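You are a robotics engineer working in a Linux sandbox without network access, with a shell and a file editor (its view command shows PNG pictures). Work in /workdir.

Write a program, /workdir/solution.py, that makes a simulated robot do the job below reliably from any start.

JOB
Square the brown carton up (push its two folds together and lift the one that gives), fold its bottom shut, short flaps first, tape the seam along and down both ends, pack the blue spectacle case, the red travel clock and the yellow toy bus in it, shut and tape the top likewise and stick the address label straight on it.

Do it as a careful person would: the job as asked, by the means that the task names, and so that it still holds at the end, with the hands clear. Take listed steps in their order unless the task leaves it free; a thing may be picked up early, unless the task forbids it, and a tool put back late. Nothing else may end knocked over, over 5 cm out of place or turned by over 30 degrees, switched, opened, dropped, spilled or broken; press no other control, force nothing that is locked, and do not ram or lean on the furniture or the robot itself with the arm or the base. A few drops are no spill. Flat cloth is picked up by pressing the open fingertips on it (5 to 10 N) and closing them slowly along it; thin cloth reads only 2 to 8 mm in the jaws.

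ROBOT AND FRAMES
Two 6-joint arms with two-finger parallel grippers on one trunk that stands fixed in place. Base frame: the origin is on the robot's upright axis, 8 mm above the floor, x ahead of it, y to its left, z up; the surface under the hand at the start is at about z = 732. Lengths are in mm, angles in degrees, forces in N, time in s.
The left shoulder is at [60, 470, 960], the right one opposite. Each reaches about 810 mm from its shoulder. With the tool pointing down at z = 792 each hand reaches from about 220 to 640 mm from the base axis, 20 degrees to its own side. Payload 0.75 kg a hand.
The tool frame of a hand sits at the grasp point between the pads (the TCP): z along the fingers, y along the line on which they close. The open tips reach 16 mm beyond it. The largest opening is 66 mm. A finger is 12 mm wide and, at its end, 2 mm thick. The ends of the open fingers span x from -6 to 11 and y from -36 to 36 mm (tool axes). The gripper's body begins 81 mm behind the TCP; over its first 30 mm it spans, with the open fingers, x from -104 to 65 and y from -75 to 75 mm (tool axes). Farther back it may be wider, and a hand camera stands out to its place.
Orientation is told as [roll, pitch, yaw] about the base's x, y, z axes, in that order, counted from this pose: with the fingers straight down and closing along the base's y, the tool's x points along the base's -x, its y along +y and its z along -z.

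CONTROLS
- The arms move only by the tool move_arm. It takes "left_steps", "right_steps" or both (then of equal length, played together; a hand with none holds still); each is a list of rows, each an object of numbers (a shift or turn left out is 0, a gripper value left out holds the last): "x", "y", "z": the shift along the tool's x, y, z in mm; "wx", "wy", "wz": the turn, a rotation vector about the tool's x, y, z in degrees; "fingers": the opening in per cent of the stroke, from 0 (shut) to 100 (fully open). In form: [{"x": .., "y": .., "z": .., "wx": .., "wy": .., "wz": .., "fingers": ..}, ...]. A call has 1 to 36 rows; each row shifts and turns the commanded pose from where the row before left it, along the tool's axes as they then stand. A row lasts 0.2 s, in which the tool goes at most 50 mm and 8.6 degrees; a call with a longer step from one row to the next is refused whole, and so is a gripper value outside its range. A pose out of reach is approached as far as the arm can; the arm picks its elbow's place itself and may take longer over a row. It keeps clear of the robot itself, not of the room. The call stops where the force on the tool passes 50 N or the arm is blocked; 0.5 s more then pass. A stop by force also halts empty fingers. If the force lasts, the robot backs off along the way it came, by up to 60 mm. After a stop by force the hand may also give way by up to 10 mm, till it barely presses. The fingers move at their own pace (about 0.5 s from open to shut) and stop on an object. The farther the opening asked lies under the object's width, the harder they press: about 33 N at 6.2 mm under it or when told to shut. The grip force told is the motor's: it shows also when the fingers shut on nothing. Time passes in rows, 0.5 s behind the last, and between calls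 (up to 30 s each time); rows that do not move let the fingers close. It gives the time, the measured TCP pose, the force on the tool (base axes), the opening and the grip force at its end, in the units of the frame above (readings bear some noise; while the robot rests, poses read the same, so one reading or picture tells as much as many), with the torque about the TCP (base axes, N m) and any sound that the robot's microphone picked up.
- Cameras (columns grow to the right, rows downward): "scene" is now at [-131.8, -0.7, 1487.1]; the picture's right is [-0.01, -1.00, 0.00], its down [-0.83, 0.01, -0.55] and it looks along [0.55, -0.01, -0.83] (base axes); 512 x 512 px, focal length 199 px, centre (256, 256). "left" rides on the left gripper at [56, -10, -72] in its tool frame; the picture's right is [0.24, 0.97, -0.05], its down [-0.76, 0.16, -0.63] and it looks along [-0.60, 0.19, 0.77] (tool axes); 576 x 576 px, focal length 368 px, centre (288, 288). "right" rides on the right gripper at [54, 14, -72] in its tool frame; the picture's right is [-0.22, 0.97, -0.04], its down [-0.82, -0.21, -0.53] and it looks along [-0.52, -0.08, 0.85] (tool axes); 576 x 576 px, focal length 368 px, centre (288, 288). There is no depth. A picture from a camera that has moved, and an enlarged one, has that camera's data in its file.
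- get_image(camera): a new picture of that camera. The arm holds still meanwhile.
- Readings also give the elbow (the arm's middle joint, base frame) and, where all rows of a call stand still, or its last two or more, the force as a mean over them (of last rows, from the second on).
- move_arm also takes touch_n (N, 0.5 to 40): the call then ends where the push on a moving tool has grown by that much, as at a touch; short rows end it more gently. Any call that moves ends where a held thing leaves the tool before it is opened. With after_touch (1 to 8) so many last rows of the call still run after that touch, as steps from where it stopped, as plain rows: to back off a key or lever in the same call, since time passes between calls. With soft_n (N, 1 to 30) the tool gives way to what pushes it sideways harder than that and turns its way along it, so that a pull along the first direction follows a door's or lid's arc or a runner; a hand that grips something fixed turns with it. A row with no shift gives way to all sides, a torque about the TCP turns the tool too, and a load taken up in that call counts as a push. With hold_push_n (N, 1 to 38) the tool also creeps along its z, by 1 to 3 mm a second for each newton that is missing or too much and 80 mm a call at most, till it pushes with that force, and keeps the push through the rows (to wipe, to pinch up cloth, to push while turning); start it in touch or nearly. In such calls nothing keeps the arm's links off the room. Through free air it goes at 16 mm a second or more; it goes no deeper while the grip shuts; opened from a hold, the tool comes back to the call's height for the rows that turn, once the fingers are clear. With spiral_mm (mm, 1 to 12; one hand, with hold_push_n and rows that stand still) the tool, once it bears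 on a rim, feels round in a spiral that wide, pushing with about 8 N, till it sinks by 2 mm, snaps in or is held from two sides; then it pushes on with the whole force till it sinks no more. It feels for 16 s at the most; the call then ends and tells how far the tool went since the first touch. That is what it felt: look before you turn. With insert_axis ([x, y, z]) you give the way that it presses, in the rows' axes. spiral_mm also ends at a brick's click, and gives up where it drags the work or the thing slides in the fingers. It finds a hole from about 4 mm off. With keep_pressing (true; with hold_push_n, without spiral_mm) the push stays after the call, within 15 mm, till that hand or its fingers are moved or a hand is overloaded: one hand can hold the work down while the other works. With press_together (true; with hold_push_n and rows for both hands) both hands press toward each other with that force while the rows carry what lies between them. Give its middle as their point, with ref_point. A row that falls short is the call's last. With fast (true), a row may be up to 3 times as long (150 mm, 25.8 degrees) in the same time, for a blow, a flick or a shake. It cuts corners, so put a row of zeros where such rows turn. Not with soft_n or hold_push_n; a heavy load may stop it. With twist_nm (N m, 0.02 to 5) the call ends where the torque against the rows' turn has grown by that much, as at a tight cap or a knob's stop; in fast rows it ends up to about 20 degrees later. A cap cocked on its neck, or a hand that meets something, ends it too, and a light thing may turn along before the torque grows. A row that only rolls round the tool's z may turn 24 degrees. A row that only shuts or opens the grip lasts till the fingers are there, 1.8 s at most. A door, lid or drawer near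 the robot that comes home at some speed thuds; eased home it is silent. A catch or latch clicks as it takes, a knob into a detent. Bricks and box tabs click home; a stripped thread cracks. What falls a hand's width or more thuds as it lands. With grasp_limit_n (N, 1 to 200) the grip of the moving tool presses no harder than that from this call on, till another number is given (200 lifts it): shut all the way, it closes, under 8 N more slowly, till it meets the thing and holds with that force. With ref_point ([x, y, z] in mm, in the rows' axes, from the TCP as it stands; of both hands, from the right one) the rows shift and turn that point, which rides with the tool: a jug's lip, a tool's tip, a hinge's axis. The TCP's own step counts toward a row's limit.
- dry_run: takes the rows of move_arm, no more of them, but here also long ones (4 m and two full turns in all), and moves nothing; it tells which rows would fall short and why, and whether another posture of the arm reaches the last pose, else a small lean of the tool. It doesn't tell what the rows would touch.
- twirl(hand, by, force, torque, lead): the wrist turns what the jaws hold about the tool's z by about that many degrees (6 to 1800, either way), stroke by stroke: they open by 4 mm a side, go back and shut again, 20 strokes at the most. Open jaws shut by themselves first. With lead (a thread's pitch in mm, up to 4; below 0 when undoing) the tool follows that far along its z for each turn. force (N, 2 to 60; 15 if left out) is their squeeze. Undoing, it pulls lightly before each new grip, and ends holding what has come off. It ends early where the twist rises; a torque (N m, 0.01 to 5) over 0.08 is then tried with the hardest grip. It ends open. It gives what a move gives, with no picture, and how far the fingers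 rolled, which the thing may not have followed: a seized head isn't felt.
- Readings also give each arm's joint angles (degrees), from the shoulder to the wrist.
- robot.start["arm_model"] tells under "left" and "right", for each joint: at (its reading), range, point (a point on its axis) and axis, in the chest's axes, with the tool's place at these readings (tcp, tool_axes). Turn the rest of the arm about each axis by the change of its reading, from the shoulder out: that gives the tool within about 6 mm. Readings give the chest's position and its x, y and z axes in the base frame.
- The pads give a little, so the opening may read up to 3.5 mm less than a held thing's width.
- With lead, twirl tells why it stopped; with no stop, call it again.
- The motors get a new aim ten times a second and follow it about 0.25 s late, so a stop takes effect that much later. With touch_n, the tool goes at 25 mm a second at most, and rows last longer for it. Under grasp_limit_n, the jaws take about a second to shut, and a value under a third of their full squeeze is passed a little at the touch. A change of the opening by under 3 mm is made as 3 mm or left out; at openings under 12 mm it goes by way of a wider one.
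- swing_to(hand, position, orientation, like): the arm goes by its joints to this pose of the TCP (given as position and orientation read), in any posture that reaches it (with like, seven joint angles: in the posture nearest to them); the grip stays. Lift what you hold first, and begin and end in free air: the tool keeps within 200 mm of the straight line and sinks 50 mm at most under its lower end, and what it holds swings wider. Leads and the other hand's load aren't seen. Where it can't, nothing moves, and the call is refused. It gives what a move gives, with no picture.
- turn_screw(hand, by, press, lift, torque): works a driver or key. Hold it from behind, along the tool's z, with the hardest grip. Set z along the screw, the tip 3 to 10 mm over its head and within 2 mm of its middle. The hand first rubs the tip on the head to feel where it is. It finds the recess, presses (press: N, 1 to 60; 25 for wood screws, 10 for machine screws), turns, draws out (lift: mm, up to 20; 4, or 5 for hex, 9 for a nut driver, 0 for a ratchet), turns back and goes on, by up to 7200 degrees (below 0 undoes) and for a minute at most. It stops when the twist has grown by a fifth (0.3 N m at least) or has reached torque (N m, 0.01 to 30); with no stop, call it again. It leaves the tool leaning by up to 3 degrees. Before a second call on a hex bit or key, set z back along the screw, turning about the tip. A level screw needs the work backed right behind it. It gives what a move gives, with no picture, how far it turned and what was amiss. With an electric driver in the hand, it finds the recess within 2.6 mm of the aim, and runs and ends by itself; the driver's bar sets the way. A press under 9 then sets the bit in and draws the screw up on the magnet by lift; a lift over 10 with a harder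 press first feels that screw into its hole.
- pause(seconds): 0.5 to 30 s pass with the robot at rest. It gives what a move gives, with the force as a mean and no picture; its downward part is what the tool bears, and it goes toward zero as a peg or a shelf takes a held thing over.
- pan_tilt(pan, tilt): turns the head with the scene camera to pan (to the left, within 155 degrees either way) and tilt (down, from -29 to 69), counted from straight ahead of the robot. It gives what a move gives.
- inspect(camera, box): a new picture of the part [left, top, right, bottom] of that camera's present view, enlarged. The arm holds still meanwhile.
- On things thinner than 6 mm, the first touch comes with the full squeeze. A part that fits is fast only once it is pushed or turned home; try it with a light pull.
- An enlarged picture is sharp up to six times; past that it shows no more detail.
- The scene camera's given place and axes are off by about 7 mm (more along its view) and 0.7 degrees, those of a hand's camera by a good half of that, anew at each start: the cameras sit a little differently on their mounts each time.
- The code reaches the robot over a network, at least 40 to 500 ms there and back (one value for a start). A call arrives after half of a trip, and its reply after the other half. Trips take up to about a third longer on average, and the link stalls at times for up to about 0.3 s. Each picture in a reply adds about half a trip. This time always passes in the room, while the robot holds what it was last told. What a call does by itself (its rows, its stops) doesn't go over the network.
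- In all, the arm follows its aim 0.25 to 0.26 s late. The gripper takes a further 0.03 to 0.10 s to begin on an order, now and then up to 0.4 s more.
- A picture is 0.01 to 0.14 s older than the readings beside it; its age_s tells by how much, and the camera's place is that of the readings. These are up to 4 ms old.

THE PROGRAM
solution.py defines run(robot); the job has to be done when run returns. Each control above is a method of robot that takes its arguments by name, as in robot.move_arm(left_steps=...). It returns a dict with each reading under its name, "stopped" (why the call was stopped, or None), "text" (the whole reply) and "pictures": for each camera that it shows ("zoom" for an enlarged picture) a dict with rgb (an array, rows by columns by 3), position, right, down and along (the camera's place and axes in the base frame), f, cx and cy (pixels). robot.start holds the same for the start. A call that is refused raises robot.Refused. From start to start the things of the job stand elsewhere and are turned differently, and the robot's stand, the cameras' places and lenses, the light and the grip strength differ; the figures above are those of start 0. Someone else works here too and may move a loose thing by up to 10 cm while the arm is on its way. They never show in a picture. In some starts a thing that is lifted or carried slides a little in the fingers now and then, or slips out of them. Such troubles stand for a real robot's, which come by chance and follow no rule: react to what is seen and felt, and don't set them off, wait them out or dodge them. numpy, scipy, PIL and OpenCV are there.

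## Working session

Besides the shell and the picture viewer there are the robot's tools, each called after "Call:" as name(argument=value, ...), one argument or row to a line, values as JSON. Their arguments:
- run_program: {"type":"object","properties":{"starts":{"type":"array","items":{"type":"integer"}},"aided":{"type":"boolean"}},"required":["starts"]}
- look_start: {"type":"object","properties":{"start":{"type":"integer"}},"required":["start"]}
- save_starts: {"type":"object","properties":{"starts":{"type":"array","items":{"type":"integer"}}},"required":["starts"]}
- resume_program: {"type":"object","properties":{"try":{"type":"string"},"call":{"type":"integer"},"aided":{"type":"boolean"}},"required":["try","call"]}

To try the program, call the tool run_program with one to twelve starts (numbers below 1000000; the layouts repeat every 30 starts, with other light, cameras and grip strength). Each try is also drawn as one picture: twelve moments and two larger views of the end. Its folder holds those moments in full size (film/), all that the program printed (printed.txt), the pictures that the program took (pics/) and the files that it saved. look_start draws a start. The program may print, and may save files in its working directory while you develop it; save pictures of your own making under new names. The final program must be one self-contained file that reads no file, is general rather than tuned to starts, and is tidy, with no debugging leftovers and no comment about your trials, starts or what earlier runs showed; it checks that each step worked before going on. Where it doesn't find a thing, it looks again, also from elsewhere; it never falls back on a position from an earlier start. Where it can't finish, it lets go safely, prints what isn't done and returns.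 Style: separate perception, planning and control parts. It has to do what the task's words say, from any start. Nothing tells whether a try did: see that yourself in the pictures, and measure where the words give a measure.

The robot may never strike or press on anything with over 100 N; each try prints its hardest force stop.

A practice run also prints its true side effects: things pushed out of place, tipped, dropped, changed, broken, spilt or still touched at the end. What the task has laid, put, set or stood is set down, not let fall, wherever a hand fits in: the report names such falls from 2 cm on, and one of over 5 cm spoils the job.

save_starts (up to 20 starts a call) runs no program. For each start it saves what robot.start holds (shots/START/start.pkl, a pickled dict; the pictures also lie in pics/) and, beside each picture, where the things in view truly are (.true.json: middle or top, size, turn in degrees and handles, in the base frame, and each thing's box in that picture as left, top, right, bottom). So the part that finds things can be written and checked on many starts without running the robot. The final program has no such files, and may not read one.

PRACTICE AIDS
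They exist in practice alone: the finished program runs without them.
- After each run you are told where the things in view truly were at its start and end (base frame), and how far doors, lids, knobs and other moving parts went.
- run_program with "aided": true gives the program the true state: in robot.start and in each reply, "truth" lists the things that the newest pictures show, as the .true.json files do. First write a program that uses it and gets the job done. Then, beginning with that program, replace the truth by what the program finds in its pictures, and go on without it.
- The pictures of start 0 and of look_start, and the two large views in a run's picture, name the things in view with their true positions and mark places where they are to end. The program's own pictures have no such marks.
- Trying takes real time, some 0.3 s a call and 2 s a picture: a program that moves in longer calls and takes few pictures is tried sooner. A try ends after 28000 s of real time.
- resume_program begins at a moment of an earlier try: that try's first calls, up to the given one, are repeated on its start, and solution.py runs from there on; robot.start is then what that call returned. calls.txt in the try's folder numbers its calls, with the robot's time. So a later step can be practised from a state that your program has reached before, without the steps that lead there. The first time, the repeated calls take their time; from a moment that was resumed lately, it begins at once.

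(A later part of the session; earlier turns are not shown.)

```bash
cd /workdir && cat src/a_geom.py src/b_robot.py src/m_control.py
```

```text
"""Make up a flat carton, tape its bottom, pack three things, tape its top and label it.

The file has five parts: geometry, the robot's model, perception, planning and control.
The steps of the job come last. Lengths are in mm, angles in degrees, forces in N.
"""
import functools
import itertools
import re
from collections import namedtuple

import cv2
import numpy as np
from scipy.optimize import least_squares
from scipy.spatial.transform import Rotation

# ======================================================================================
# Geometry
# ======================================================================================

EX, EY, UP = np.eye(3)


def cos(angle):
    return np.cos(np.radians(angle))


def sin(angle):
    return np.sin(np.radians(angle))


def vec(*values):
    return np.array(values, float)


def norm(v):
    return float(np.linalg.norm(v))


def unit(v):
    return np.asarray(v, float) / norm(v)


def heading(v):
    return float(np.degrees(np.arctan2(v[1], v[0])))


def wrap(angle, period=360.0):
    return (angle + period / 2) % period - period / 2


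def rot_x(angle):
    c, s = cos(angle), sin(angle)
    return np.array([[1, 0, 0], [0, c, -s], [0, s, c]])


def rot_y(angle):
    c, s = cos(angle), sin(angle)
    return np.array([[c, 0, s], [0, 1, 0], [-s, 0, c]])


def rot_z(angle):
    c, s = cos(angle), sin(angle)
    return np.array([[c, -s, 0], [s, c, 0], [0, 0, 1]])


def from_rotvec(v):
    return cv2.Rodrigues(np.radians(np.asarray(v, float)))[0]


def to_rotvec(axes):
    return Rotation.from_matrix(axes).as_rotvec(degrees=True)


class Pose(namedtuple('Pose', 'p R')):
    """A frame: its origin, and its axes as the columns of a matrix."""

    def at(self, local):
        return np.asarray(local, float) @ self.R.T + self.p

    def local(self, points):
        return (np.asarray(points, float) - self.p) @ self.R

    def __matmul__(self, other):
        return Pose(self.at(other.p), self.R @ other.R)

    def inverse(self):
        return Pose(-self.p @ self.R, self.R.T)

    def shifted(self, shift):
        return Pose(self.p + shift, self.R)

    def toward(self, other, share):
        turn = to_rotvec(self.R.T @ other.R)
        return Pose(self.p + share * (other.p - self.p), self.R @ from_rotvec(share * turn))

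    def gap(self, other):
        """The distance and the angle to another pose."""
        return norm(other.p - self.p), norm(to_rotvec(self.R.T @ other.R))

    @property
    def yaw(self):
        return heading(self.R[:, 0])


def upright(x, y, z, yaw):
    return Pose(vec(x, y, z), rot_z(yaw))


def box_corners(low, high):
    return np.array(list(itertools.product(*zip(low, high))), float)


class Box(namedtuple('Box', 'pose low high')):
    """A block, given by two opposite corners in a frame."""

    def corners(self):
        return self.pose.at(box_corners(self.low, self.high))

    def distance(self, points):
        """How far each point is from the block; negative inside it."""
        local = self.pose.local(points)
        beyond = np.maximum(self.low - local, local - self.high)
        return np.linalg.norm(np.maximum(beyond, 0), axis=-1) + np.minimum(beyond.max(-1), 0)


class Blocks:
    """Several boxes, to be tested against many points at once."""

    def __init__(self, boxes):
        self.axes = np.array([box.pose.R for box in boxes])
        self.middles = np.array([box.pose.at((box.low + box.high) / 2) for box in boxes])[:, None]
        self.halves = np.array([(box.high - box.low) / 2 for box in boxes])[:, None]

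    def gaps(self, points):
        """For each box, how far the nearest point is from it; negative if one is inside."""
        beyond = np.abs((points - self.middles) @ self.axes) - self.halves
        return (np.sqrt((np.maximum(beyond, 0) ** 2).sum(2)) + np.minimum(beyond.max(2), 0)).min(1)

    def hide(self, eye, points):
        """Which points lie behind a box, seen from an eye."""
        origin, rays = (eye - self.middles) @ self.axes, (points - eye) @ self.axes + 1e-9
        inset = np.sign(rays) * (self.halves - 0.3)
        enter, leave = ((-inset - origin) / rays).max(2), ((inset - origin) / rays).min(2)
        return (enter < np.minimum(leave, 1)).any(0)


def standing_box(pose, length, width, height):
    return Box(pose, vec(-length / 2, -width / 2, 0), vec(length / 2, width / 2, height))


class Trouble(Exception):
    """A step of the job cannot be carried on."""


class Mishap(Trouble):
    """Something has been moved, missed or lost from the fingers, and the step can begin anew."""


# ======================================================================================
# The robot's model
# ======================================================================================

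SIDES = {'left': 1.0, 'right': -1.0}
OTHER = {'left': 'right', 'right': 'left'}
TOOL_DOWN = np.diag([-1.0, 1.0, -1.0])
UPPER_ARM, FOREARM, HAND, CRANK = 305.9, 300.0, 199.7, 11.31
TIP = vec(3.2, 0, 16)                               # the middle of the fingertips, in tool axes
WIDEST = 66.0
JOINT_RANGE = np.array([[-175, 175], [-104, 70], [2, 178], [-175, 175], [-105, 126], [-175, 175]], float)
STIFFNESS = vec(90, 330, 160, 62, 90, 20)           # of the joints, N m per radian
SAG = vec(0, 0.135, 0.135, 0.8, 0.5, 0)             # degrees per N m of the arm's own weight
FRICTION = vec(0.28, 0, 0, 0.15, 0.13, 0.28)        # degrees by which a joint trails ...
LOAD_FRICTION = vec(0, 0.085, 0.11, 0, 0, 0)        # ... and the same per N m of weight
EYE = vec(-130, 0, 1490)                            # about where the head's camera is
ROBOT_PLATE = Box(upright(0, 0, 0, 0), vec(-300, -700, 800), vec(172, 700, 835))
HAND_BLOCKS = [((-22, -75, -113), (15, 75, -81)),   # in tool axes: rail, motor, bracket, camera
               ((-46, -30, -185), (25, 30, -105)),
               ((-125, -26, -160), (-40, 26, -91)),
               ((15, -18, -95), (65, 18, -66))]


def tool_axes(facing, lean, roll=0.0):
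    """Tool axes with the fingers leaning from straight down toward a compass direction.

    With no roll the jaws close across that direction and the hand's bracket is on top."""
    return rot_z(facing) @ rot_y(-lean) @ TOOL_DOWN @ rot_z(roll)


def tip_pose(tip, axes):
    """The tool's pose that brings the middle of the fingertips to a point."""
    return Pose(np.asarray(tip, float) - axes @ TIP, axes)


def finger_hull(width, side, length):
    """The corners of one finger's last `length` mm, in tool axes."""
    corners = []
    for back in (0.0, length):
        for x in (-1.7 - 0.39 * back, 8.2 + 0.23 * back):
            for y in (0.1 * back, 1.7 + 0.41 * back):
                corners.append((x, side * (width / 2 + y), TIP[2] - back))
    return np.array(corners)


def hand_solids(tool, width):
    """The convex pieces of a hand, each as its corners."""
    pieces = [finger_hull(width, side, 62) for side in (1, -1)]
    pieces += [box_corners((-26, side * width / 2, -81), (22, side * (width / 2 + 27), -46)) for side in (1, -1)]
    return [tool.at(piece) for piece in pieces + [box_corners(*block) for block in HAND_BLOCKS]]


def hand_boxes(tool):
    fingers = ((-22, -55, -81), (20, 55, TIP[2]))
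    return [Box(tool, vec(*low), vec(*high)) for low, high in HAND_BLOCKS + [fingers]]


def edge_points(corners, spacing=22):
    """Points along the twelve edges of a solid whose corners are ordered as a box's."""
    points = [corners]
    for a, b in itertools.combinations(range(8), 2):
        if a ^ b in (1, 2, 4):
            points.append(np.linspace(corners[a], corners[b], int(norm(corners[b] - corners[a]) / spacing) + 2)[1:-1])
    return np.vstack(points)


@functools.lru_cache(maxsize=None)
def hand_points(width):
    """Points all over a hand, in tool axes."""
    return np.vstack([edge_points(piece) for piece in hand_solids(upright(0, 0, 0, 0), width)])


def link_box(start, end, radius):
    along = unit(end - start)
    axes = rot_z(heading(along)) @ rot_y(heading((along[2], norm(along[:2]))))
    return Box(Pose(start, axes), vec(-radius, -radius, -radius), vec(radius, radius, norm(end - start) + 0.6 * radius))


class Load(namedtuple('Load', 'boxes weight centre contact')):
    """What a hand carries, in tool axes, and the point with which it pushes on things."""

    @classmethod
    def held_by(cls, tool, boxes, weight, contact=None):
        boxes = [box._replace(pose=tool.inverse() @ box.pose) for box in boxes]
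        return cls(boxes, weight, boxes[0].corners().mean(0), TIP if contact is None else tool.local(contact))

    def placed(self, tool):
        return [box._replace(pose=tool @ box.pose) for box in self.boxes]


NO_LOAD = Load([], 0.0, TIP, TIP)
NO_PUSH = np.zeros(3)


class Goal(namedtuple('Goal', 'pose width push', defaults=(None, None, NO_PUSH))):
    """Where a hand is to go (None: it stays), its opening (None: as it is) and the force that it is to exert there."""

    def toward(self, other, share):
        width = None if other.width is None else self.width + share * (other.width - self.width)
        return Goal(self.pose.toward(other.pose, share), width, self.push + share * (other.push - self.push))


def as_goals(way):
    return [Goal(step) if isinstance(step, Pose) else step for step in (way if isinstance(way, list) else [way])]


class Kinematics:
    """One arm: waist, shoulder, elbow and a three-joint wrist."""

    def __init__(self, side):
        self.side = side
        self.sense = -SIDES[side]
        self.shoulder = vec(60, 470 * SIDES[side], 960)

    def chain(self, q):
        """The tool's pose, and for each joint a point on its axis and the axis."""
        s = self.sense
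        waist = rot_z(s * q[0])
        elbow = self.shoulder + waist @ rot_y(q[1] + CRANK)[:, 2] * UPPER_ARM
        forearm = waist @ rot_y(q[1] + q[2]) @ rot_z(s * q[3])
        wrist = elbow + forearm[:, 2] * FOREARM
        tool = forearm @ rot_y(q[4]) @ rot_z(s * q[5])
        points = np.array([self.shoulder, self.shoulder, elbow, wrist, wrist, wrist])
        axes = np.array([s * UP, waist[:, 1], waist[:, 1], s * forearm[:, 2], forearm[:, 1], s * tool[:, 2]])
        return Pose(wrist + tool[:, 2] * HAND, tool), points, axes

    def forward(self, q):
        return self.chain(q)[0]

    def links(self, q):
        """Boxes round the upper arm and the forearm."""
        joints = self.chain(q)[1]
        return [link_box(joints[0], joints[2], 55), link_box(joints[2], joints[3], 36)]

    def inverse(self, pose, near=None):
        """Joint angles for a pose; the elbow comes out straight where it is out of reach."""
        s = self.sense
        w = pose.p - pose.R[:, 2] * HAND - self.shoulder
        d = np.clip(norm(w), 30, UPPER_ARM + FOREARM - 1e-3)
        waist, lean = heading(w), heading((w[2], np.hypot(w[0], w[1])))
        upper = lean - np.degrees(np.arccos((UPPER_ARM ** 2 + d * d - FOREARM ** 2) / (2 * UPPER_ARM * d)))
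        fore = lean + np.degrees(np.arccos((FOREARM ** 2 + d * d - UPPER_ARM ** 2) / (2 * FOREARM * d)))
        m = (rot_z(waist) @ rot_y(fore)).T @ pose.R
        q = vec(s * waist, upper - CRANK, fore - upper + CRANK, s * heading(m[:2, 2]),
                np.degrees(np.arccos(np.clip(m[2, 2], -1, 1))), s * heading((-m[2, 0], m[2, 1])))
        flipped = vec(*q[:3], wrap(q[3] + 180), -q[4], wrap(q[5] + 180))
        if near is not None and np.abs(flipped - near).sum() < np.abs(q - near).sum():
            return flipped
        return q

    @staticmethod
    def margin(q):
        """The degrees left to a joint's end, a straight elbow or a straight wrist; the shoulder's count twice."""
        to_ends = (np.minimum(q - JOINT_RANGE[:, 0], JOINT_RANGE[:, 1] - q) * (1, 2, 1, 1, 1, 1)).min()
        return float(min(to_ends, q[2] - CRANK - 12, abs(q[4]) - 8))

    def lead(self, q, moving, push, load):
        """How far the command must lie beyond the angles q for the soft joints to get there.

        `moving` is each joint's sense of motion, `push` the force that the hand is to exert."""
        tool, points, axes = self.chain(q)

        def torque(point, force):
            return np.einsum('ij,ij->i', np.cross(point - points, force), axes) / 1000

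        own = (torque(points[2], 11.8 * UP) * vec(1, 1, 0, 0, 0, 0) + torque(points[3], 6.9 * UP)
               + torque(tool.at((-10, 0, 80 - HAND)), 7.8 * UP))
        added = torque(tool.at(load.centre), load.weight * UP) + torque(tool.at(load.contact), push)
        friction = (FRICTION + LOAD_FRICTION * np.abs(own + added)) * moving
        return SAG * own + friction + np.degrees(added / STIFFNESS)


# ======================================================================================
# Control
# ======================================================================================

class Arm(Kinematics):
    """What is known of one arm: its readings, where it is meant to be, and the command that holds it there."""

    def __init__(self, side, calibration, reply):
        super().__init__(side)
        self.calibration, self.load = calibration, NO_LOAD
        self.read(reply)
        self.forget_command()
        self.opening = self.width

    def read(self, reply):
        turn = Rotation.from_euler('xyz', reply[self.side + '_orientation'], degrees=True).as_matrix()
        reading = Pose(vec(*reply[self.side + '_position']), turn @ TOOL_DOWN)
        self.q_read = self.inverse(reading, np.delete(reply[self.side + '_joint angles'], 2))
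        self.width = reply[self.side + '_gripper_width']
        self.force = vec(*reply[self.side + '_force'])

    def forget_command(self):
        """After a stop the command is only roughly known, till the next swing sets it anew."""
        self.command, self.sure = self.forward(self.q_read), False
        self.q_aim, self.moving, self.push = self.q_read, np.zeros(6), NO_PUSH

    @property
    def zeros(self):
        return self.calibration.joints(self.side)

    @property
    def q(self):
        return self.q_read + self.zeros

    @property
    def pose(self):
        return self.forward(self.q)

    @property
    def tip(self):
        return self.pose.at(TIP)

    @property
    def aim(self):
        return self.forward(self.q_aim + self.zeros)

    @property
    def shortfall(self):
        """The way from the fingertips to where they are meant to be."""
        return self.aim.at(TIP) - self.tip

    def solids(self):
        return hand_solids(self.pose, self.width) + [link.corners() for link in self.links(self.q)]

    def boxes(self):
        return hand_boxes(self.pose) + self.links(self.q) + self.load.placed(self.pose)

    def command_for(self, pose, push, moving):
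        q = self.inverse(pose, self.q_aim) - self.zeros
        return self.forward(q + self.lead(q, moving, push, self.load))

    def next_row(self, pose, width, push):
        q = self.inverse(pose, self.q_aim) - self.zeros
        self.moving = np.clip(self.moving + (q - self.q_aim) / 0.15, -1, 1)
        command = self.command_for(pose, push, self.moving)
        step = self.command.inverse() @ command
        shift, turn = step.p, to_rotvec(step.R)
        shift, turn = shift / max(1.0, norm(shift) / 49), turn / max(1.0, norm(turn) / 8.4)
        self.command, self.q_aim, self.push = self.command @ Pose(shift, from_rotvec(turn)), q, push
        row = dict(zip(('x', 'y', 'z', 'wx', 'wy', 'wz'), np.round((*shift, *turn), 4).tolist()))
        if width is not None:
            self.opening, row['fingers'] = width, float(np.clip(100 * width / WIDEST, 0, 100))
        return row


class Rig:
    """The robot's controls, with the sag and the friction of the soft joints allowed for."""

    def __init__(self, robot):
        self.robot = robot
        self.calibration = Calibration()
        self.arms = {side: Arm(side, self.calibration, robot.start) for side in SIDES}
        self.wide_view = None
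        self.heard = []

    def _take(self, reply):
        for arm in self.arms.values():
            arm.read(reply)
        self.heard += re.findall(r'\w+', ' '.join(re.findall(r'heard: (.*)', reply['text'])))
        return reply

    def _rows(self, goals, step, turn):
        """Rows that take the hands through their goals side by side."""
        rows = {side: [] for side in goals}
        for index in range(max(map(len, goals.values()))):
            legs, count = [], 1
            for side, own in goals.items():
                arm, goal = self.arms[side], own[min(index, len(own) - 1)]
                end = goal._replace(pose=goal.pose or arm.aim)
                legs.append((arm, Goal(arm.aim, arm.opening, arm.push), end))
                distance, angle = arm.command.gap(arm.command_for(end.pose, end.push, arm.moving))
                count = max(count, int(np.ceil(max(distance / step, angle / turn))))
            for share in np.arange(1, count + 1) / count:
                for arm, start, end in legs:
                    rows[arm.side].append(arm.next_row(*start.toward(end, share)))
        return rows

    def move(self, step=36.0, turn=7.0, rest=0, **goals):
        """Lead one hand or both (left=..., right=...) through poses or goals; False if that was stopped."""
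        goals = {side: as_goals(way) for side, way in goals.items()}
        rows = {side: own + [{'x': 0.0}] * rest for side, own in self._rows(goals, step, turn).items()}
        for first in range(0, len(next(iter(rows.values()))), 36):
            part = {side + '_steps': own[first:first + 36] for side, own in rows.items()}
            reply = self._take(self.robot.move_arm(**part))
            if reply['stopped']:
                for side in SIDES if 'measured one' in reply['stopped'] else goals:
                    self.arms[side].forget_command()
                return False
            for side in goals:
                self.arms[side].sure &= side + ' hand out of reach' not in reply['text']
        return True

    def grip(self, **widths):
        """Set the jaws of one hand or both, with the arms at rest."""
        return self.move(rest=2, **{side: Goal(None, width, self.arms[side].push) for side, width in widths.items()})

    def swing(self, side, pose):
        """Go to a pose in free air by the robot's own means, which also sets the command anew."""
        arm = self.arms[side]
        q = arm.inverse(pose) - arm.zeros
        moving = np.clip(q - arm.q_read, -1, 1)
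        command = arm.forward(q + arm.lead(q, moving, NO_PUSH, arm.load))
        orientation = Rotation.from_matrix(command.R @ TOOL_DOWN).as_euler('xyz', degrees=True)
        try:
            reply = self._take(self.robot.swing_to(hand=side, position=command.p.tolist(),
                                                   orientation=orientation.tolist(), like=np.insert(q, 2, 0).tolist()))
        except self.robot.Refused:
            return False
        arm.forget_command()
        if not reply['stopped']:
            arm.command, arm.sure, arm.q_aim, arm.moving = command, True, q, moving
        return arm.sure

    def turn_head(self, pan, tilt):
        self._take(self.robot.pan_tilt(pan=pan, tilt=tilt))
        self._take(self.robot.pause(seconds=0.5))
        self.wide_view = Picture.from_reply(self.robot.get_image(camera='scene')['pictures']['scene'])

    def raw_view(self, point, reach):
        """An enlarged picture of what lies within some mm of a point, with the camera as it is told."""
        size = self.wide_view.rgb.shape[0]
        half = int(np.clip(reach * self.wide_view.scale(point), 30, size / 2))
        left, top = np.clip(self.wide_view.project(point).astype(int) - half, 0, size - 2 * half).tolist()
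        reply = self.robot.inspect(camera='scene', box=[left, top, left + 2 * half, top + 2 * half])
        return Picture.from_reply(reply['pictures']['zoom'])

    def view(self, point, reach):
        """The same with the calibrated camera, and the mask of what the robot itself hides."""
        picture = self.raw_view(point, reach).corrected(self.calibration.camera)
        solids = [solid for arm in self.arms.values() for solid in arm.solids()]
        plate = Box(ROBOT_PLATE.pose, vec(-60, *ROBOT_PLATE.low[1:]), ROBOT_PLATE.high)
        picture.hidden = picture.cover(solids + [plate.corners()], 4 * picture.scale(point))
        return picture
```

```bash
cd /workdir && cat src/k_plan_pack.py src/g_scene.py src/y_main.py src/z_dev.py build.py
```

```text
# ======================================================================================
# Planning: packing and labelling
# ======================================================================================

# Each item's place across the carton and over the table, and the cant that lets the hand past the walls.
# The case and the bus lie side by side, the clock on both of them.
PACKED = {CASE: (22, 9, 10), BUS: (-36, 12, -14), CLOCK: (-6, 46, 0)}
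PACKING_LEANS = (22, 18, 27, 31)


def packed_pose(carton, thing, lean):
    """Where an item is set down. Along the carton it lies so that the leaning hand is midway between the ends."""
    y, z, cant = PACKED[thing.kind]
    x = min(1.9 * lean - 32, 10 if thing.kind is CLOCK else LENGTH / 2 - thing.size[0] / 2 - 9)
    return carton.base @ Pose(vec(x, y, z), rot_x(cant))


def packing_slack(carton, boxes, thing, lean):
    tool = packed_pose(carton, thing, lean) @ item_grasp(thing, lean)
    return Room('left', boxes).slack([tool, tool.shifted(190 * UP)])


def plan_packing(scene, thing):
    """The item, turned as the left hand is to take it, and the hand's lean."""
    room = Room('left', scene.boxes(but=[thing.kind]) + [scene.carton.box, scene.top(12)])

    def slacks(option):
        yield room.slack(from_above(option[0].pose @ item_grasp(*option)), 6)
        yield packing_slack(scene.carton, scene.fixtures(), *option)

    return best_of(((alike, lean) for lean in PACKING_LEANS for alike in thing.turns()), least(slacks))


LABEL_HELD = 17.0                   # how much of the label's free end is between the fingers
LABEL_PLACE = vec(0, 20, BOARD)     # in the rim's frame


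def plan_label(scene, carton, boxes):
    """The left hand's poses for taking the label off the feeder, and those for laying it on the carton."""
    label, free = scene.things[LABEL].pose.shifted(FEEDER_HEIGHT * UP), LABEL_LENGTH - LABEL_HELD
    top = carton.rim @ Pose(LABEL_PLACE, np.eye(3))
    at_feeder = Room('left', [box for box in boxes if box.pose is not scene.feeder.pose] + [carton.box, scene.top()], 30)

    def ways(turn, lean, roll):
        def poses(frame, shifts):
            axes = tool_axes(0, lean, roll) @ rot_y(turn)
            return [frame @ tip_pose((LABEL_HELD - LABEL_LENGTH / 2 + x, 0, z), axes) for x, z in shifts]

        arc = [(free * (1 - cos(angle)), free * sin(angle) + 2) for angle in (30, 20, 10, 0)]
        return poses(label, ((-40, 40), (-36, -1), (0, -1), (-10, 12), (-20, 75))), poses(top, [(arc[0][0], 100)] + arc)

    def slacks(option):
        yield at_feeder.slack(option[0])
        yield Room('left', boxes, 0).slack(option[1])

    return best_of((ways(*values) for values in around(either_way(45, 15), (65, 58), (90, -90))), least(slacks))


def plan_wiping(carton, boxes):
    """Tool axes with which both right fingertips reach along the label."""
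    room = Room('right', boxes, 36)
    spots = carton.rim.at(LABEL_PLACE + np.outer((-0.5, 0.5), LABEL_LENGTH * EX))
    return best_of((tool_axes(carton.base.yaw + 180 - turn, lean, roll) for turn, (lean, roll) in
                    around((0, 25), ((15, 180), (45, 0), (25, 180)))),
                   lambda axes: room.slack([tip_pose(spot, axes) for spot in spots]))


def filling_slacks(scene, carton, boxes):
    """What has to hold for the carton to be packed, shut and taped where it stands."""
    spread = carton._replace(flaps=vec(SPREAD, 0, SPREAD, 0))
    yield Blocks(boxes).gaps(spread.outline()).min() / 20
    yield best_of(PACKING_LEANS, lambda lean: packing_slack(carton, boxes, scene.things[CASE], lean)).slack
    yield plan_spreading(carton, boxes).slack
    yield from closing_slacks(scene, spread, boxes)


def labelling_slacks(scene, carton, boxes):
    yield scene.edge_distance(carton.box.corners()).min() / 20 - 0.2
    yield Blocks(boxes).gaps(carton.outline()).min() / 20
    yield plan_wiping(carton, boxes).slack
    yield plan_label(scene, carton, boxes).slack


# ======================================================================================
# Perception: the whole scene
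# ======================================================================================

ITEMS = (CASE, BUS, CLOCK)


class Scene:
    """Where everything was last seen. `view(point, reach)` takes a picture."""

    def __init__(self, calibration, view):
        self.calibration, self.view = calibration, view
        self.things, self.carton = {}, None
        self.taken = set()

    @property
    def table(self):
        return self.calibration.table

    @property
    def feeder(self):
        return Box(self.things[LABEL].pose, vec(-36, -60, 0), vec(86, 60, FEEDER_HEIGHT))

    def solids(self, kind):
        return self.things[kind].solids() + ([self.feeder.corners()] if kind is LABEL else [])

    def edge_distance(self, points):
        """How far inside the table's edges each point lies."""
        return (TABLE.high - np.abs(self.things[TABLE].pose.local(points)))[..., :2].min(-1)

    def places(self, middle, reach, step):
        places = area(vec(*middle[:2], self.table), reach, reach, step)
        return places[self.edge_distance(places) > 10]

    def fixtures(self):
        """Boxes round all that has to stay where it is, but for the gun."""
        leaflet = self.things[LEAFLET].pose
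        board = Box(leaflet @ Pose(np.zeros(3), rot_y(25)), vec(-3, -213, -60), vec(150, 213, 296))
        label = Box(self.feeder.pose, vec(-58, -38, FEEDER_HEIGHT - 8), vec(0, 38, FEEDER_HEIGHT))
        return [board, self.feeder, label, ROBOT_PLATE]

    def boxes(self, but=()):
        loose = [self.things[kind] for kind in (GUN, *ITEMS) if kind not in self.taken and kind not in but]
        return self.fixtures() + [box for thing in loose for box in thing.boxes()]

    def top(self, lowered=0.0):
        return Box(upright(0, 0, self.table - lowered, 0), vec(-2e3, -2e3, -500), vec(2e3, 2e3, 0))

    def survey(self):
        """Find everything on the table; gives the name of the first thing that is not found, or None."""
        def spot(x, y):
            return vec(x, y, self.table)

        def find(finder, kind, places):
            self.things[kind] = thing = finder.find(kind, places)
            if thing and kind is not TABLE:
                for each in (whole, left, right):
                    each.ignore(self.solids(kind))
            return thing

        whole, left, right = (Finder(self.view(point, reach), point) for point, reach in
                              ((spot(450, -200), 780), (spot(420, 100), 380), (spot(420, -420), 460)))
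        if not find(whole, LEAFLET, area(spot(660, -320), 200, 340, 8)):
            return LEAFLET.name
        if not find(whole, TABLE, area(spot(580, -220), 130, 200, 8)):
            return TABLE.name
        for finder, kind in ((left, LABEL), (left, CASE), (left, CLOCK), (left, BUS), (right, GUN)):
            if not find(finder, kind, self.places(finder.near, 400, 6)):
                return kind.name
        self.carton = match_carton(right.edges, Carton.flat(upright(*spot(380, -120), -90)), 250, 60, 0, 0)
        return None if right.edges.quality(self.carton.lines(right.picture))[0] > 0.15 else 'carton'

    def _finder(self, kind, reach):
        """A new picture round a thing, with the other things masked."""
        old = self.things[kind]
        finder = Finder(self.view(old.middle, reach + 0.4 * old.size[0]), old.middle)
        others = set(self.things) - self.taken - {TABLE, kind}
        finder.ignore(self.carton.solids() + [solid for other in others for solid in self.solids(other)])
        return finder

    def is_gone(self, kind):
        """Whether a thing's outline is missing where the hand leaves it in view."""
        finder = self._finder(kind, 130)
        quality, length = finder.edges.quality(self.things[kind].lines(finder.picture))
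        log('there', round(quality, 2), round(length))
        return length > 40 and quality < 0.18

    def look_for(self, kind, reach=130):
        """Find a thing again within some mm of where it was."""
        old = self.things[kind]
        thing = self._finder(kind, reach).find(kind, self.places(old.middle, reach, 5))
        if thing:
            alike = {CLOCK: 90, CASE: 180, BUS: 180}.get(kind, 360)
            yaw = old.pose.yaw + wrap(thing.pose.yaw - old.pose.yaw, alike)
            self.things[kind] = thing = thing._replace(pose=upright(*thing.pose.p, yaw))
        return thing

    def look_at_gun(self, guess):
        """The pose of the gun in the hand, where it can turn about the jaws and slide between them."""
        def build(v):
            turned = guess @ Pose(GUN_GRIP + v[:3], from_rotvec(v[3:])) @ upright(*-GUN_GRIP, 0)
            return Thing(GUN, turned, np.ones(3), 0)

        def judge(v, level):
            return finder.score(build(v), level) - ((v / (60, 30, 60, 25, 400, 25)) ** 2).sum()

        middle = guess.at((200, 0, 30))
        finder = Finder(self.view(middle, 230), middle)
        start = max((vec(0, 0, 0, 0, turn, 0) for turn in steps(48, 2)), key=lambda v: judge(v, 0))
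        values, score = climb(judge, start, (4, 3, 4, 3, 3, 2))
        log('gun', f1(values), round(score, 2), finder.edges.quality(build(values).lines(finder.picture)))
        return build(values).pose if score > 0.7 else None

    def _paper(self, picture, near):
        """The mask of what shows of the leaflet, whose drawings of cartons are not to be taken for the real one."""
        scale, leaflet = picture.scale(near), picture.cover(self.things[LEAFLET].solids())
        return grown(grown(leaflet & (Colours(picture, near).pale > 0.7), 40 * scale), -46 * scale)

    def look_at_carton(self, guess, shear=10, bend=0):
        """Find the carton near a guess, else farther from it. Just where it is expected, less evidence will do."""
        for reach, turn in ((119, 32), (252, 64)):
            picture = self.view(guess.middle, 160 + reach)
            edges = Edges(picture, guess.middle)
            edges.ignore(self._paper(picture, guess.middle))
            carton = match_carton(edges, guess, reach, turn, shear, bend)
            quality, length = edges.quality(carton.lines(picture))
            expected = np.all(np.less(carton.base.gap(guess.base), (12, 6)))
            if quality > (0.1 if expected else 0.2) and length > 450:
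                self.carton = carton
                return carton
        return None

    def _colours_in(self, frame, spots):
        """The colours in a new picture of the carton, and the pixels of some spots in one of its frames."""
        picture = self.view(self.carton.middle, 180)
        return Colours(picture, self.carton.middle), picture.project(frame.at(spots))

    def seam_is_taped(self):
        """Whether the tape's yellow stands out from the board all along the seam."""
        colours, pixels = self._colours_in(self.carton.rim, grid(steps(96, 6), (-46, -10, 10, 46), (BOARD,)))
        across = sample(colours.yellowness, pixels).reshape(-1, 4)
        log('tape', f0(100 * (across[:, 1:3].max(1) - across[:, ::3].min(1))))
        return (across[:, 1:3].max(1) - across[:, ::3].min(1)).min() > 0.3

    def is_packed(self, kind):
        """Whether an item's colour shows inside the open carton."""
        colours, pixels = self._colours_in(self.carton.base, grid(steps(100, 3), steps(66, 3), (50,)))
        yellowness = sample(colours.yellowness, pixels)
        shown = {CASE: sample(colours.blue, pixels) > 0.3, CLOCK: sample(colours.red, pixels) > 0.9,
                 BUS: yellowness > np.median(yellowness) + 0.45}
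        log('packed', [int(v.sum()) for v in shown.values()])
        return shown[kind].sum() > 40

    def look_at_label(self, guess):
        """The label on the carton's top, or None."""
        finder = Finder(self.view(guess.p, 180), guess.p)
        kind = Kind(LABEL.name, [LABEL.solids[0] * (1, 1, 0)], {'pale': LABEL.spots['pale'] * (1, 1, 0)},
                    guess.yaw + steps(40, 8), 0.7)
        label = finder.find(kind, area(guess.p, 60, 60, 5))
        log('label', label and (f1(guess.local(label.pose.p)), round(label.pose.yaw - guess.yaw, 1), round(label.score, 2)))
        return label


class Job(Packing):
    """The steps of the job in their order."""

    def shut_bottom(self):
        self.fold_short_flaps()
        self.fold_long_flaps()

    shut_top = shut_bottom

    def tape_bottom(self):
        self.tape_seam()
        self.put_gun_back()

    tape_top = tape_bottom

    STEPS = [(name, '') for name in 'get_ready square_up stand_up shut_bottom tape_bottom turn_over spread_flaps pack '
                                    'shut_top tape_top take_label stick_label'.split()]


# ------------------------------------------------------------------ development harness
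import pickle, json, base64, time, sys, zlib
from PIL import Image
LOG=open('log.txt','w',buffering=1)
def f1(v): return np.round(np.asarray(v, float), 1).tolist()
def f0(v): return np.round(np.asarray(v, float)).astype(int).tolist()
_print=print
def log(*a): _print(*a,file=LOG)
def print(*a): log('PRINT',*a); _print(*a)
def plain(o):
    return pickle.dumps(o)
class Spy:
    def __init__(s,robot,n=0):
        s.r=robot; s.n=n; s.start=robot.start; s.Refused=robot.Refused; s.T={}; s.t=robot.start.get('clock',0); s.fresh={}
    def __getattr__(s,name):
        def call(**k):
            try: r=getattr(s.r,name)(**k)
            except s.Refused as e:
                s.n+=1; log(f'#{s.n} REFUSED',name,e); raise
            s.n+=1; s.t=r.get('clock',s.t)
            t=r.get('truth') or []
            if r.get('pictures'):
                s.fresh={x['name']:x for x in (t['things'] if isinstance(t,dict) else t)}; s.T.update(s.fresh)
            extra=[l for l in r['text'].split('\n') if 'reach' in l or 'heard' in l]
            if r['stopped'] or extra: log(f'#{s.n} !!',name,(r['stopped'] or '')[:150],[e[:170] for e in extra])
            return r
        return call
def short(n): return ''.join(w[0] for w in n.split()[2:])
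def truth_line(T):
    c=T.get('brown carton',{})
    return ' '.join(f"{short(n)}={t['now']:.0f}" for n,t in sorted(T.items()) if 'now' in t and abs(t['now'])>1.5)+f" {c.get('centre','')} {c.get('yaw','')} {c.get('tilt','')}"
def save_pic(rig,p,tag):
    name=f'p{rig.robot.n:03d}_{tag}'
    Image.fromarray(p.rgb).save(name+'.png')
    pickle.dump(dict(cam=tuple(p.camera),f=p.focal,c=p.centre,hidden=np.packbits(p.hidden) if getattr(p,'hidden',None) is not None else None,truth=rig.robot.fresh,table=rig.calibration.table,errors=rig.calibration.errors,
        arms={h:(a.q_read,a.width) for h,a in rig.arms.items()}),open(name+'.pkl','wb'))
_raw,_view,_move=Rig.raw_view,Rig.view,Rig.move
def _raw2(s,*a):
    p=_raw(s,*a)
    if sys._getframe(1).f_code.co_name!='view': save_pic(s,p,'raw')
    return p
def _view2(s,*a):
    dump(JOB,s.robot.n)
    p=_view(s,*a); f=sys._getframe(1); tag=f.f_code.co_name.strip('<>_'); save_pic(s,p,tag); log(f'#{s.robot.n} t={s.robot.t:.0f} view {tag}<{f.f_back.f_code.co_name}',truth_line(s.robot.fresh)); return p
def _move2(s,*a,**k):
    ok=_move(s,*a,**k); f=sys._getframe(1)
    if f.f_code.co_name in ('grip','shift'): f=f.f_back
    if f.f_code.co_name!='travel' or max(norm(x.shortfall) for h,x in s.arms.items() if h in k)>8:
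        log(f'#{s.robot.n} {f.f_code.co_name}',*[f"{h[0].upper()} {f0(x.tip)} sf{f0(x.shortfall)} F{f0(x.force)} w{x.width:.0f}".replace(', ',',') for h,x in s.arms.items() if h in k])
    return ok
_view2.__name__='view'
Rig.raw_view,Rig.view,Rig.move=_raw2,_view2,_move2

class _P(pickle.Pickler):
    def persistent_id(s,o):
        if isinstance(o,Spy): return 'robot'
        if isinstance(o,Kind) or (isinstance(o,type) and globals().get(o.__name__) is o): return next(k for k,v in globals().items() if v is o)
class _U(pickle.Unpickler):
    def persistent_load(s,k): return s.spy if k=='robot' else globals()[k]
def dump(job,name):
    job.rig.wide_view.rgb=job.rig.wide_view.rgb[:,:1]*0
    with open(f'cp_{name}.pkl','wb') as f: _P(f).dump((job.rig.robot.n,job.__dict__))
def checkpoint(job,name):
    dump(job,name)
    log(f'== {name} done #{job.rig.robot.n} t={job.rig.robot.t:.0f}')
_look=Scene.look_at_carton; _quality=Edges.quality
def _quality2(s,l):
    r=_quality(s,l); s.last=r; Edges.last=r; return r
def _look2(s,*a,**k):
    c=_look(s,*a,**k); pickle.dump([[tuple(x.base),*x[1:]] for x in (a[0],c or a[0])]+[k],open(f'p{s.view.__self__.robot.n:03d}.fit','wb'))
    log('  carton q=%.2f len=%.0f'%Edges.last,*((f0(c.panels()[0].corners().mean(0)),'yaw %.1f corner %.1f'%(c.base.yaw,c.corner),f0(c.flaps)) if c else ('NONE',))); return c
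Scene.look_at_carton=_look2; Edges.quality=_quality2
def run(robot):
    import io, traceback
    global JOB
    spy=Spy(robot); job=JOB=Job(spy)
    if STATE:
        u=_U(io.BytesIO(zlib.decompress(base64.b64decode(STATE)))); u.spy=spy; spy.n,d=u.load(); job.__dict__.update(d)
        for a in job.arms.values(): a.__dict__.setdefault('opening',a.width)
    for name in DEV_STEPS:
        try: (getattr(job,name) if hasattr(job,name) else lambda: globals()[name](job))()
        except Exception as e:
            log(traceback.format_exc()); print('FAILED',name,f'#{spy.n}',repr(e)[:150]); break
        checkpoint(job,name)
"""build.py final | build.py step,step,... [RUN CHECKPOINT] [extra.py]"""
import sys,glob,zlib,base64,re
a=sys.argv[1:]; extra=''.join(open(x).read() for x in a if x.endswith('.py')); a=[x for x in a if not x.endswith('.py')]
s=''.join(open(f).read() for f in sorted(glob.glob('/workdir/src/[a-y]_*.py')))
if a[0]!='final':
    st=''
    if len(a)>1:
        d=glob.glob(f'/workdir/runs/{a[1]}')[0]; st=base64.b64encode(zlib.compress(open(f'{d}/cp_{a[2]}.pkl','rb').read())).decode()
        print(d,re.findall(f'== {a[2]} done (#\\d+)',open(d+'/log.txt').read()))
    s+=open('/workdir/src/z_dev.py').read()+extra+f'\nSTATE={st!r}\n'
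    if ':' in a[0]:
        lo,hi=a[0].split(':'); s+=f'_N=[n for n,_ in Job.STEPS]\nDEV_STEPS=_N[_N.index({lo!r}) if {lo!r} else 0:_N.index({hi!r})+1 if {hi!r} else None]\n'
    else: s+=f'DEV_STEPS={a[0].split(",")!r}\n'
open('/workdir/solution.py','w').write(s.rstrip()+'\n'); compile(s,'solution.py','exec')
```

```bash
cd /workdir && cat src/n_hands.py src/h_plan.py
```

```text
def persistent(step):
    """Make a step begin anew after a mishap, a few times over."""
    @functools.wraps(step)
    def attempts(worker, *arguments):
        for tries_left in range(7, -1, -1):
            try:
                return step(worker, *arguments)
            except Mishap as mishap:
                if not tries_left:
                    raise Trouble(str(mishap)) from None
                print(f'Once more, since {mishap}.')
                worker.back_off()
    return attempts


class Worker:
    """The skills that the steps of the job share: going about safely, and looking again."""

    HEAD = (-15, 53)

    def __init__(self, robot):
        self.rig = Rig(robot)
        self.arms = self.rig.arms
        self.scene = Scene(self.rig.calibration, self.rig.view)
        self.held, self.stood_back = {}, False

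    def gap_to_other(self, side, pose, width):
        arm = self.arms[side]
        room = Room(side, self.arms[OTHER[side]].boxes(), arm.width if width is None else width, arm.load)
        return room.gaps(arm.inverse(pose)).min()

    def travel(self, side, pose, width=None):
        """Take a hand through free air to a pose."""
        arm, scene = self.arms[side], self.scene
        if self.gap_to_other(side, pose, width) < 5 and not self.arms[OTHER[side]].push.any():
            self.park(OTHER[side])
        for _ in range(3):
            boxes = scene.boxes() + [scene.top()] + self.arms[OTHER[side]].boxes()
            boxes += [] if Carton in scene.taken else [scene.carton.box]
            path = Room(side, boxes, max(arm.width, width or 0), arm.load).route(arm.q, pose)
            arrived = self.rig.move(**{side: [Goal(step, width) for step in path]})
            self.check_hold(side)
            if arrived and (arm.sure or self.rig.swing(side, pose)):
                return
        raise Trouble(f'the {side} hand does not get to its place')

    def travel_both(self, goals):
        for side in sorted(goals, key=lambda side: -self.gap_to_other(side, *goals[side][:2])):
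            self.travel(side, *goals[side][:2])

    def shift(self, shifts, width=None, **options):
        """Move hands straight by so much from where they are meant to be."""
        return self.rig.move(**options, **{side: Goal(self.arms[side].aim.shifted(shift), width)
                                           for side, shift in shifts.items()})

    def set_down(self, side, pose, slide):
        """Lower a load till the table takes it over; it may have slid in the jaws by up to so many mm."""
        arm = self.arms[side]
        for height in np.arange(slide, -5, -5):
            if not self.rig.move(step=6, **{side: pose.shifted(height * UP)}) or arm.shortfall[2] < -3:
                break

    def withdraw(self, side, height):
        """Raise the fingertips straight up, with the hand leaning as far as its reach asks."""
        arm = self.arms[side]
        tip, outward = arm.aim.at(TIP) + height * UP, rot_z(heading(arm.tip - arm.shoulder))
        poses = [tip_pose(tip, outward @ rot_y(-lean) @ outward.T @ arm.aim.R) for lean in range(0, 25, 4)]
        choice = best_of(poses, lambda pose: arm.margin(arm.inverse(pose, arm.q)) / 6)
        self.rig.move(step=15, **{side: choice.option or poses[0]})

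    def back_off(self):
        """Raise the hands that are at the carton."""
        box = self.scene.carton.box
        for side, arm in reversed(self.arms.items()):
            lowest = arm.pose.at(arm.load.contact)
            if box.distance(lowest) < 25:
                self.rig.move(step=10, **{side: Goal()})
                self.withdraw(side, box.corners()[:, 2].max() + 40 - lowest[2])

    def park(self, *sides):
        for side in sides:
            if self.arms[side].pose.gap(PARKED[side])[0] > 20:
                self.travel(side, PARKED[side])

    def from_elsewhere(self, look, free_hands=()):
        """Repeat a look till it finds something: with the hands out of the way, then with the head turned."""
        found = look()
        self.stood_back = not found
        if not found:
            self.park(*free_hands)
            found = look()
        if not found:
            for pan in (14, -14):
                self.rig.turn_head(self.HEAD[0] + pan, self.HEAD[1])
                found = found or look()
            self.rig.turn_head(*self.HEAD)
        return found

    def find(self, kind):
        self.park('right' if kind is GUN else 'left')
        thing = self.from_elsewhere(lambda: self.scene.look_for(kind) or self.scene.look_for(kind, 320), SIDES)
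        if not thing:
            raise Trouble(f'the {kind.name} is nowhere to be seen')
        return thing

    def find_carton(self, guess, free_hands=SIDES, **latitude):
        self.scene.carton = guess
        carton = self.from_elsewhere(lambda: self.scene.look_at_carton(guess, **latitude), free_hands)
        if not carton:
            raise Trouble('the carton is not to be seen in the shape that it should have')
        return carton

    def check_unmoved(self, seen, planned):
        """Make sure that the last look left both a thing and the hands where they were expected."""
        moved, turned = seen.gap(planned)
        if moved > 10 or turned > 8 or self.stood_back:
            raise Mishap('a thing is not where it was')

    def survey(self):
        if not self.from_elsewhere(lambda: self.scene.survey() is None):
            raise Trouble(f'the {self.scene.survey()} is nowhere to be seen')

    def drag(self, ways):
        """Slide something over the table under the shut fingers."""
        self.travel_both({side: Goal(way[0], 0) for side, way in ways.items()})
        goals = {}
        for side, (_, start, *_, end, above) in ways.items():
            pull = 2.5 * (end.p - start.p) / max(start.gap(end)[0], 20) - 6 * UP
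            goals[side] = [start, Goal(start, None, -6 * UP), Goal(end, None, pull), end, above]
        self.rig.move(step=10, **goals)

    def grasp(self, side, what, load, width):
        """Shut the jaws on a thing of about some width."""
        self.rig.grip(**{side: 0})
        self.held[side] = what, width
        self.scene.taken.add(what)
        self.check_hold(side)
        self.arms[side].load = load

    def check_hold(self, side):
        if side in self.held:
            width = self.held[side][1]
            if not 0.7 * width - 1.5 < self.arms[side].width < 1.15 * width + 2:
                self.release(side, WIDEST)
                raise Mishap(f'the {side} hand has missed or lost what it was to hold')

    def release(self, side, width):
        self.arms[side].load = NO_LOAD
        self.scene.taken.discard(self.held.pop(side)[0])
        self.rig.move(rest=1, **{side: Goal()})
        self.rig.grip(**{side: width})

    def straddle(self, side, kind, pose, width):
        """Bring the open fingers down on either side of a thing."""
        self.travel(side, from_above(pose)[0], width)
        if self.scene.is_gone(kind):
            raise Mishap(f'the {kind.name} is not where it was')
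        if not self.rig.move(step=8, **{side: pose}) or self.arms[side].shortfall[2] < -6:
            self.withdraw(side, 80)
            raise Mishap(f'a finger came down on the {kind.name}')

    def pick_up(self, thing, grasp):
        """Take an item in the left hand."""
        self.scene.things[thing.kind] = thing
        pose = thing.pose @ grasp
        self.straddle('left', thing.kind, pose, WIDEST)
        self.grasp('left', thing.kind, Load.held_by(pose, [thing.box], ITEM_WEIGHT), thing.size[1])
        self.shift({'left': 50 * UP}, step=12)
        self.check_hold('left')

    def put_down(self, thing, place, grasp):
        self.travel('left', (place @ grasp).shifted(30 * UP))
        self.set_down('left', place @ grasp, 9)
        self.release('left', WIDEST)
        self.scene.things[thing.kind] = thing._replace(pose=place)
        self.withdraw('left', 60)
        self.find(thing.kind)

    def pull_nearer(self, thing):
        plan = plan_pull(self.scene, thing)
        if not plan:
            raise Trouble(f'the {thing.kind.name} is out of reach')
        place, way = plan.option
        self.drag({'left': way})
        self.scene.things[thing.kind] = thing._replace(pose=place)

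    @persistent
    def put_aside(self, kind):
        """Bring an item to a free place on the left, within easy reach."""
        thing = self.find(kind)
        plan = plan_aside(self.scene, thing)
        if not plan:
            self.pull_nearer(thing)
            raise Mishap(f'the {kind.name} had to be pulled nearer')
        grasp, place = plan.option
        self.pick_up(thing, grasp)
        self.put_down(thing, place, grasp)

    def clear_site(self, options, slacks):
        """Choose among some places for the carton, and put aside the items that are in the way there."""
        for _ in range(5):
            place, in_the_way = choose_place(self.scene, options, slacks)
            log('site', f0([*place.base.p[:2], place.base.yaw]), *[k.name.split()[1] for k in in_the_way])
            if not in_the_way:
                return place
            self.put_aside(in_the_way[0])
        raise Trouble('there is no room to work on the table')

    def show_fingers(self):
        """Show the fingertips to the head's camera in several postures."""
        seen = dict.fromkeys(SIDES, 0)
        for pair in SHOWN:
            poses = {side: tip_pose(place[:3], tool_axes(*place[3:])) for side, place in zip(SIDES, pair)}
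            poses = {side: pose for side, pose in poses.items()
                     if Room(side, self.scene.boxes()).gaps(self.arms[side].inverse(pose)).min() > 25}
            if len(poses) < 2 or min(seen.values()) >= 5:
                continue
            self.travel_both({side: Goal(pose, WIDEST) for side, pose in poses.items()})
            left, right = (arm.tip for arm in self.arms.values())
            picture = self.rig.raw_view((left + right) / 2, norm(left - right) / 2 + 100)
            for side, arm in self.arms.items():
                seen[side] += self.rig.calibration.see_fingers(picture, side, arm.q_read, arm.width)
        if min(seen.values()) < 2:
            raise Trouble('the fingertips are not to be seen')
        self.rig.calibration.solve()

    def touch_table(self, side, near):
        arm, plan = self.arms[side], plan_touch(self.scene, side, near)
        if not plan:
            return
        first = 8 if self.rig.calibration.touches else 28
        self.travel(side, plan.option[0].shifted(45 * UP), 0)
        for height in range(first, -40, -4):
            before = arm.tip[2]
            self.rig.move(step=12, **{side: plan.option[0].shifted(height * UP)})
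            if before - arm.tip[2] < 1.5 and arm.shortfall[2] < -3.5:
                self.rig.calibration.touches.append((side, arm.q_read))
                self.rig.calibration.solve()
                break
        self.rig.move(**{side: plan.option[0].shifted(45 * UP)})

    def get_ready(self):
        """Find the things, and bring camera, arms and table into one frame."""
        for side in SIDES:
            self.rig.swing(side, PARKED[side])
        self.rig.turn_head(*self.HEAD)
        self.survey()
        self.show_fingers()
        for side, places in (('right', ((380, -40), (330, -480))), ('left', ((330, 260), (340, 0)))):
            for near in places:
                self.touch_table(side, near)
            self.park(side)
        if not self.rig.calibration.touches:
            raise Trouble('the table is not to be felt')
        self.survey()


# ======================================================================================
# Planning: room for an arm
# ======================================================================================

def around(*ranges):
    """All combinations of some values, each range given with its best value first; the best come first."""
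    ranks = grid(*[np.arange(len(values)) for values in ranges])
    order = np.argsort(((ranks / np.maximum(ranks.max(0), 2)) ** 2).sum(1), kind='stable')
    return [tuple(values[k] for values, k in zip(ranges, rank)) for rank in ranks[order]]


def either_way(reach, step):
    return sorted(steps(reach, step), key=abs)


class Choice(namedtuple('Choice', 'option slack')):
    """An option with its slack: 1 or more is ample, at 0 or less it will not do and the choice is false."""

    def __bool__(self):
        return bool(self.slack > 0)


def best_of(options, slack):
    """The first option with ample slack. The more fair ones have been seen, the less will do."""
    best, fair = Choice(None, 0.0), 0
    for option in options:
        choice = Choice(option, slack(option))
        best = max(best, choice, key=lambda each: each.slack)
        if best.slack * (1 + fair / 4) >= 1:
            break
        fair += bool(choice)
    return best


def least(slacks):
    """Make one slack of those that a generator yields, ending at the first that will not do."""
    def slack(option):
        lowest = 1.0
        for value in slacks(option):
            lowest = min(lowest, float(value))
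            if lowest <= 0:
                break
        return lowest
    return slack


class Room:
    """What one arm, with its hand and its load, has to keep clear of."""

    BERTH = 30.0

    def __init__(self, side, boxes, width=WIDEST, load=NO_LOAD):
        self.arm, self.blocks = Kinematics(side), Blocks(boxes)
        self.hand = np.vstack([hand_points(round(width))] + [edge_points(box.corners(), 35) for box in load.boxes])

    def gaps(self, q):
        tool, joints, _ = self.arm.chain(q)
        ends = link_box(joints[2], joints[3], 32).corners()
        forearm = np.linspace(ends[::2], ends[1::2], 8).reshape(-1, 3)
        return self.blocks.gaps(np.vstack([tool.at(self.hand), forearm]))

    def slack(self, way, gap=12.0):
        """1 or more where a way is well within reach and clear by the gap, 0 or less where it is not at all."""
        angles = [self.arm.inverse(goal.pose) for goal in as_goals(way)]
        slack = min(map(self.arm.margin, angles)) / 12
        if slack <= 0 or np.abs(np.diff(angles, axis=0)).max(initial=0) > 170:
            return 0.0
        return min(slack, min(self.gaps(q).min() for q in angles) / gap)

    def choose(self, options, gap=12.0):
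        """The best of some ways."""
        return best_of(options, lambda way: self.slack(way, gap))

    def _raised(self, q, shift):
        raised = self.arm.inverse(self.arm.forward(q).shifted(shift), q)
        raised[2] = max(raised[2], CRANK + 20)
        return raised if self.arm.margin(raised) > 0 and np.abs(raised - q).max() < 60 else vec(*raised[:3], *q[3:])

    def _detours(self, start, goal):
        yield []
        for lift in (50, 100, 170, 250):
            first, last = self._raised(start, lift * UP), self._raised(goal, lift * UP)
            yield from ([last], [first], [first, last])
        chance = np.random.default_rng(0)
        for _ in range(150):
            first, middle, last = (self._raised(q, chance.uniform((-spread, -spread, 0), (spread, spread, 2 * spread)))
                                   for q, spread in ((start, 60), ((start + goal) / 2, 170), (goal, 60)))
            yield [first, middle, last]

    def _spaced(self, corners):
        path = []
        for a, b in zip(corners, corners[1:]):
            poses = [self.arm.forward(q) for q in np.linspace(a, b, 5)]
            rows = max(np.max(np.divide(p.gap(n), (32, 6.4))) for p, n in zip(poses, poses[1:])) * 4
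            path += list(np.linspace(a, b, int(max(rows, np.abs(b - a).max() / 12)) + 2)[1:])
        return path

    def route(self, start, pose):
        """Poses that lead from some joint angles to a pose, giving all things a berth."""
        goal = self.arm.inverse(pose)
        ends = [(self.arm.forward(q).p, self.gaps(q)) for q in (start, goal)]

        def is_clear(q, slope):
            here = self.arm.forward(q).p
            needed = np.min([gaps - 5 + slope * norm(here - end) for end, gaps in ends], 0)
            return (self.gaps(q) >= np.minimum(needed, self.BERTH)).all()

        for slope in (0.25, 0.0):
            for detour in self._detours(start, goal):
                path = self._spaced([start, *detour, goal])
                if all(is_clear(q, slope) for q in path):
                    return [self.arm.forward(q) for q in path]
        raise Trouble(f'there is no free way for the {self.arm.side} hand')


def choose_ways(ways, boxes, width=WIDEST):
    """For each hand the best of the ways that ways(side) yields."""
    chosen, slack = {}, 1.0
    for side in SIDES:
        choice = Room(side, boxes, width).choose(ways(side))
        if not choice:
            return choice
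        chosen[side], slack = choice.option, min(slack, choice.slack)
    return Choice(chosen, slack)
```

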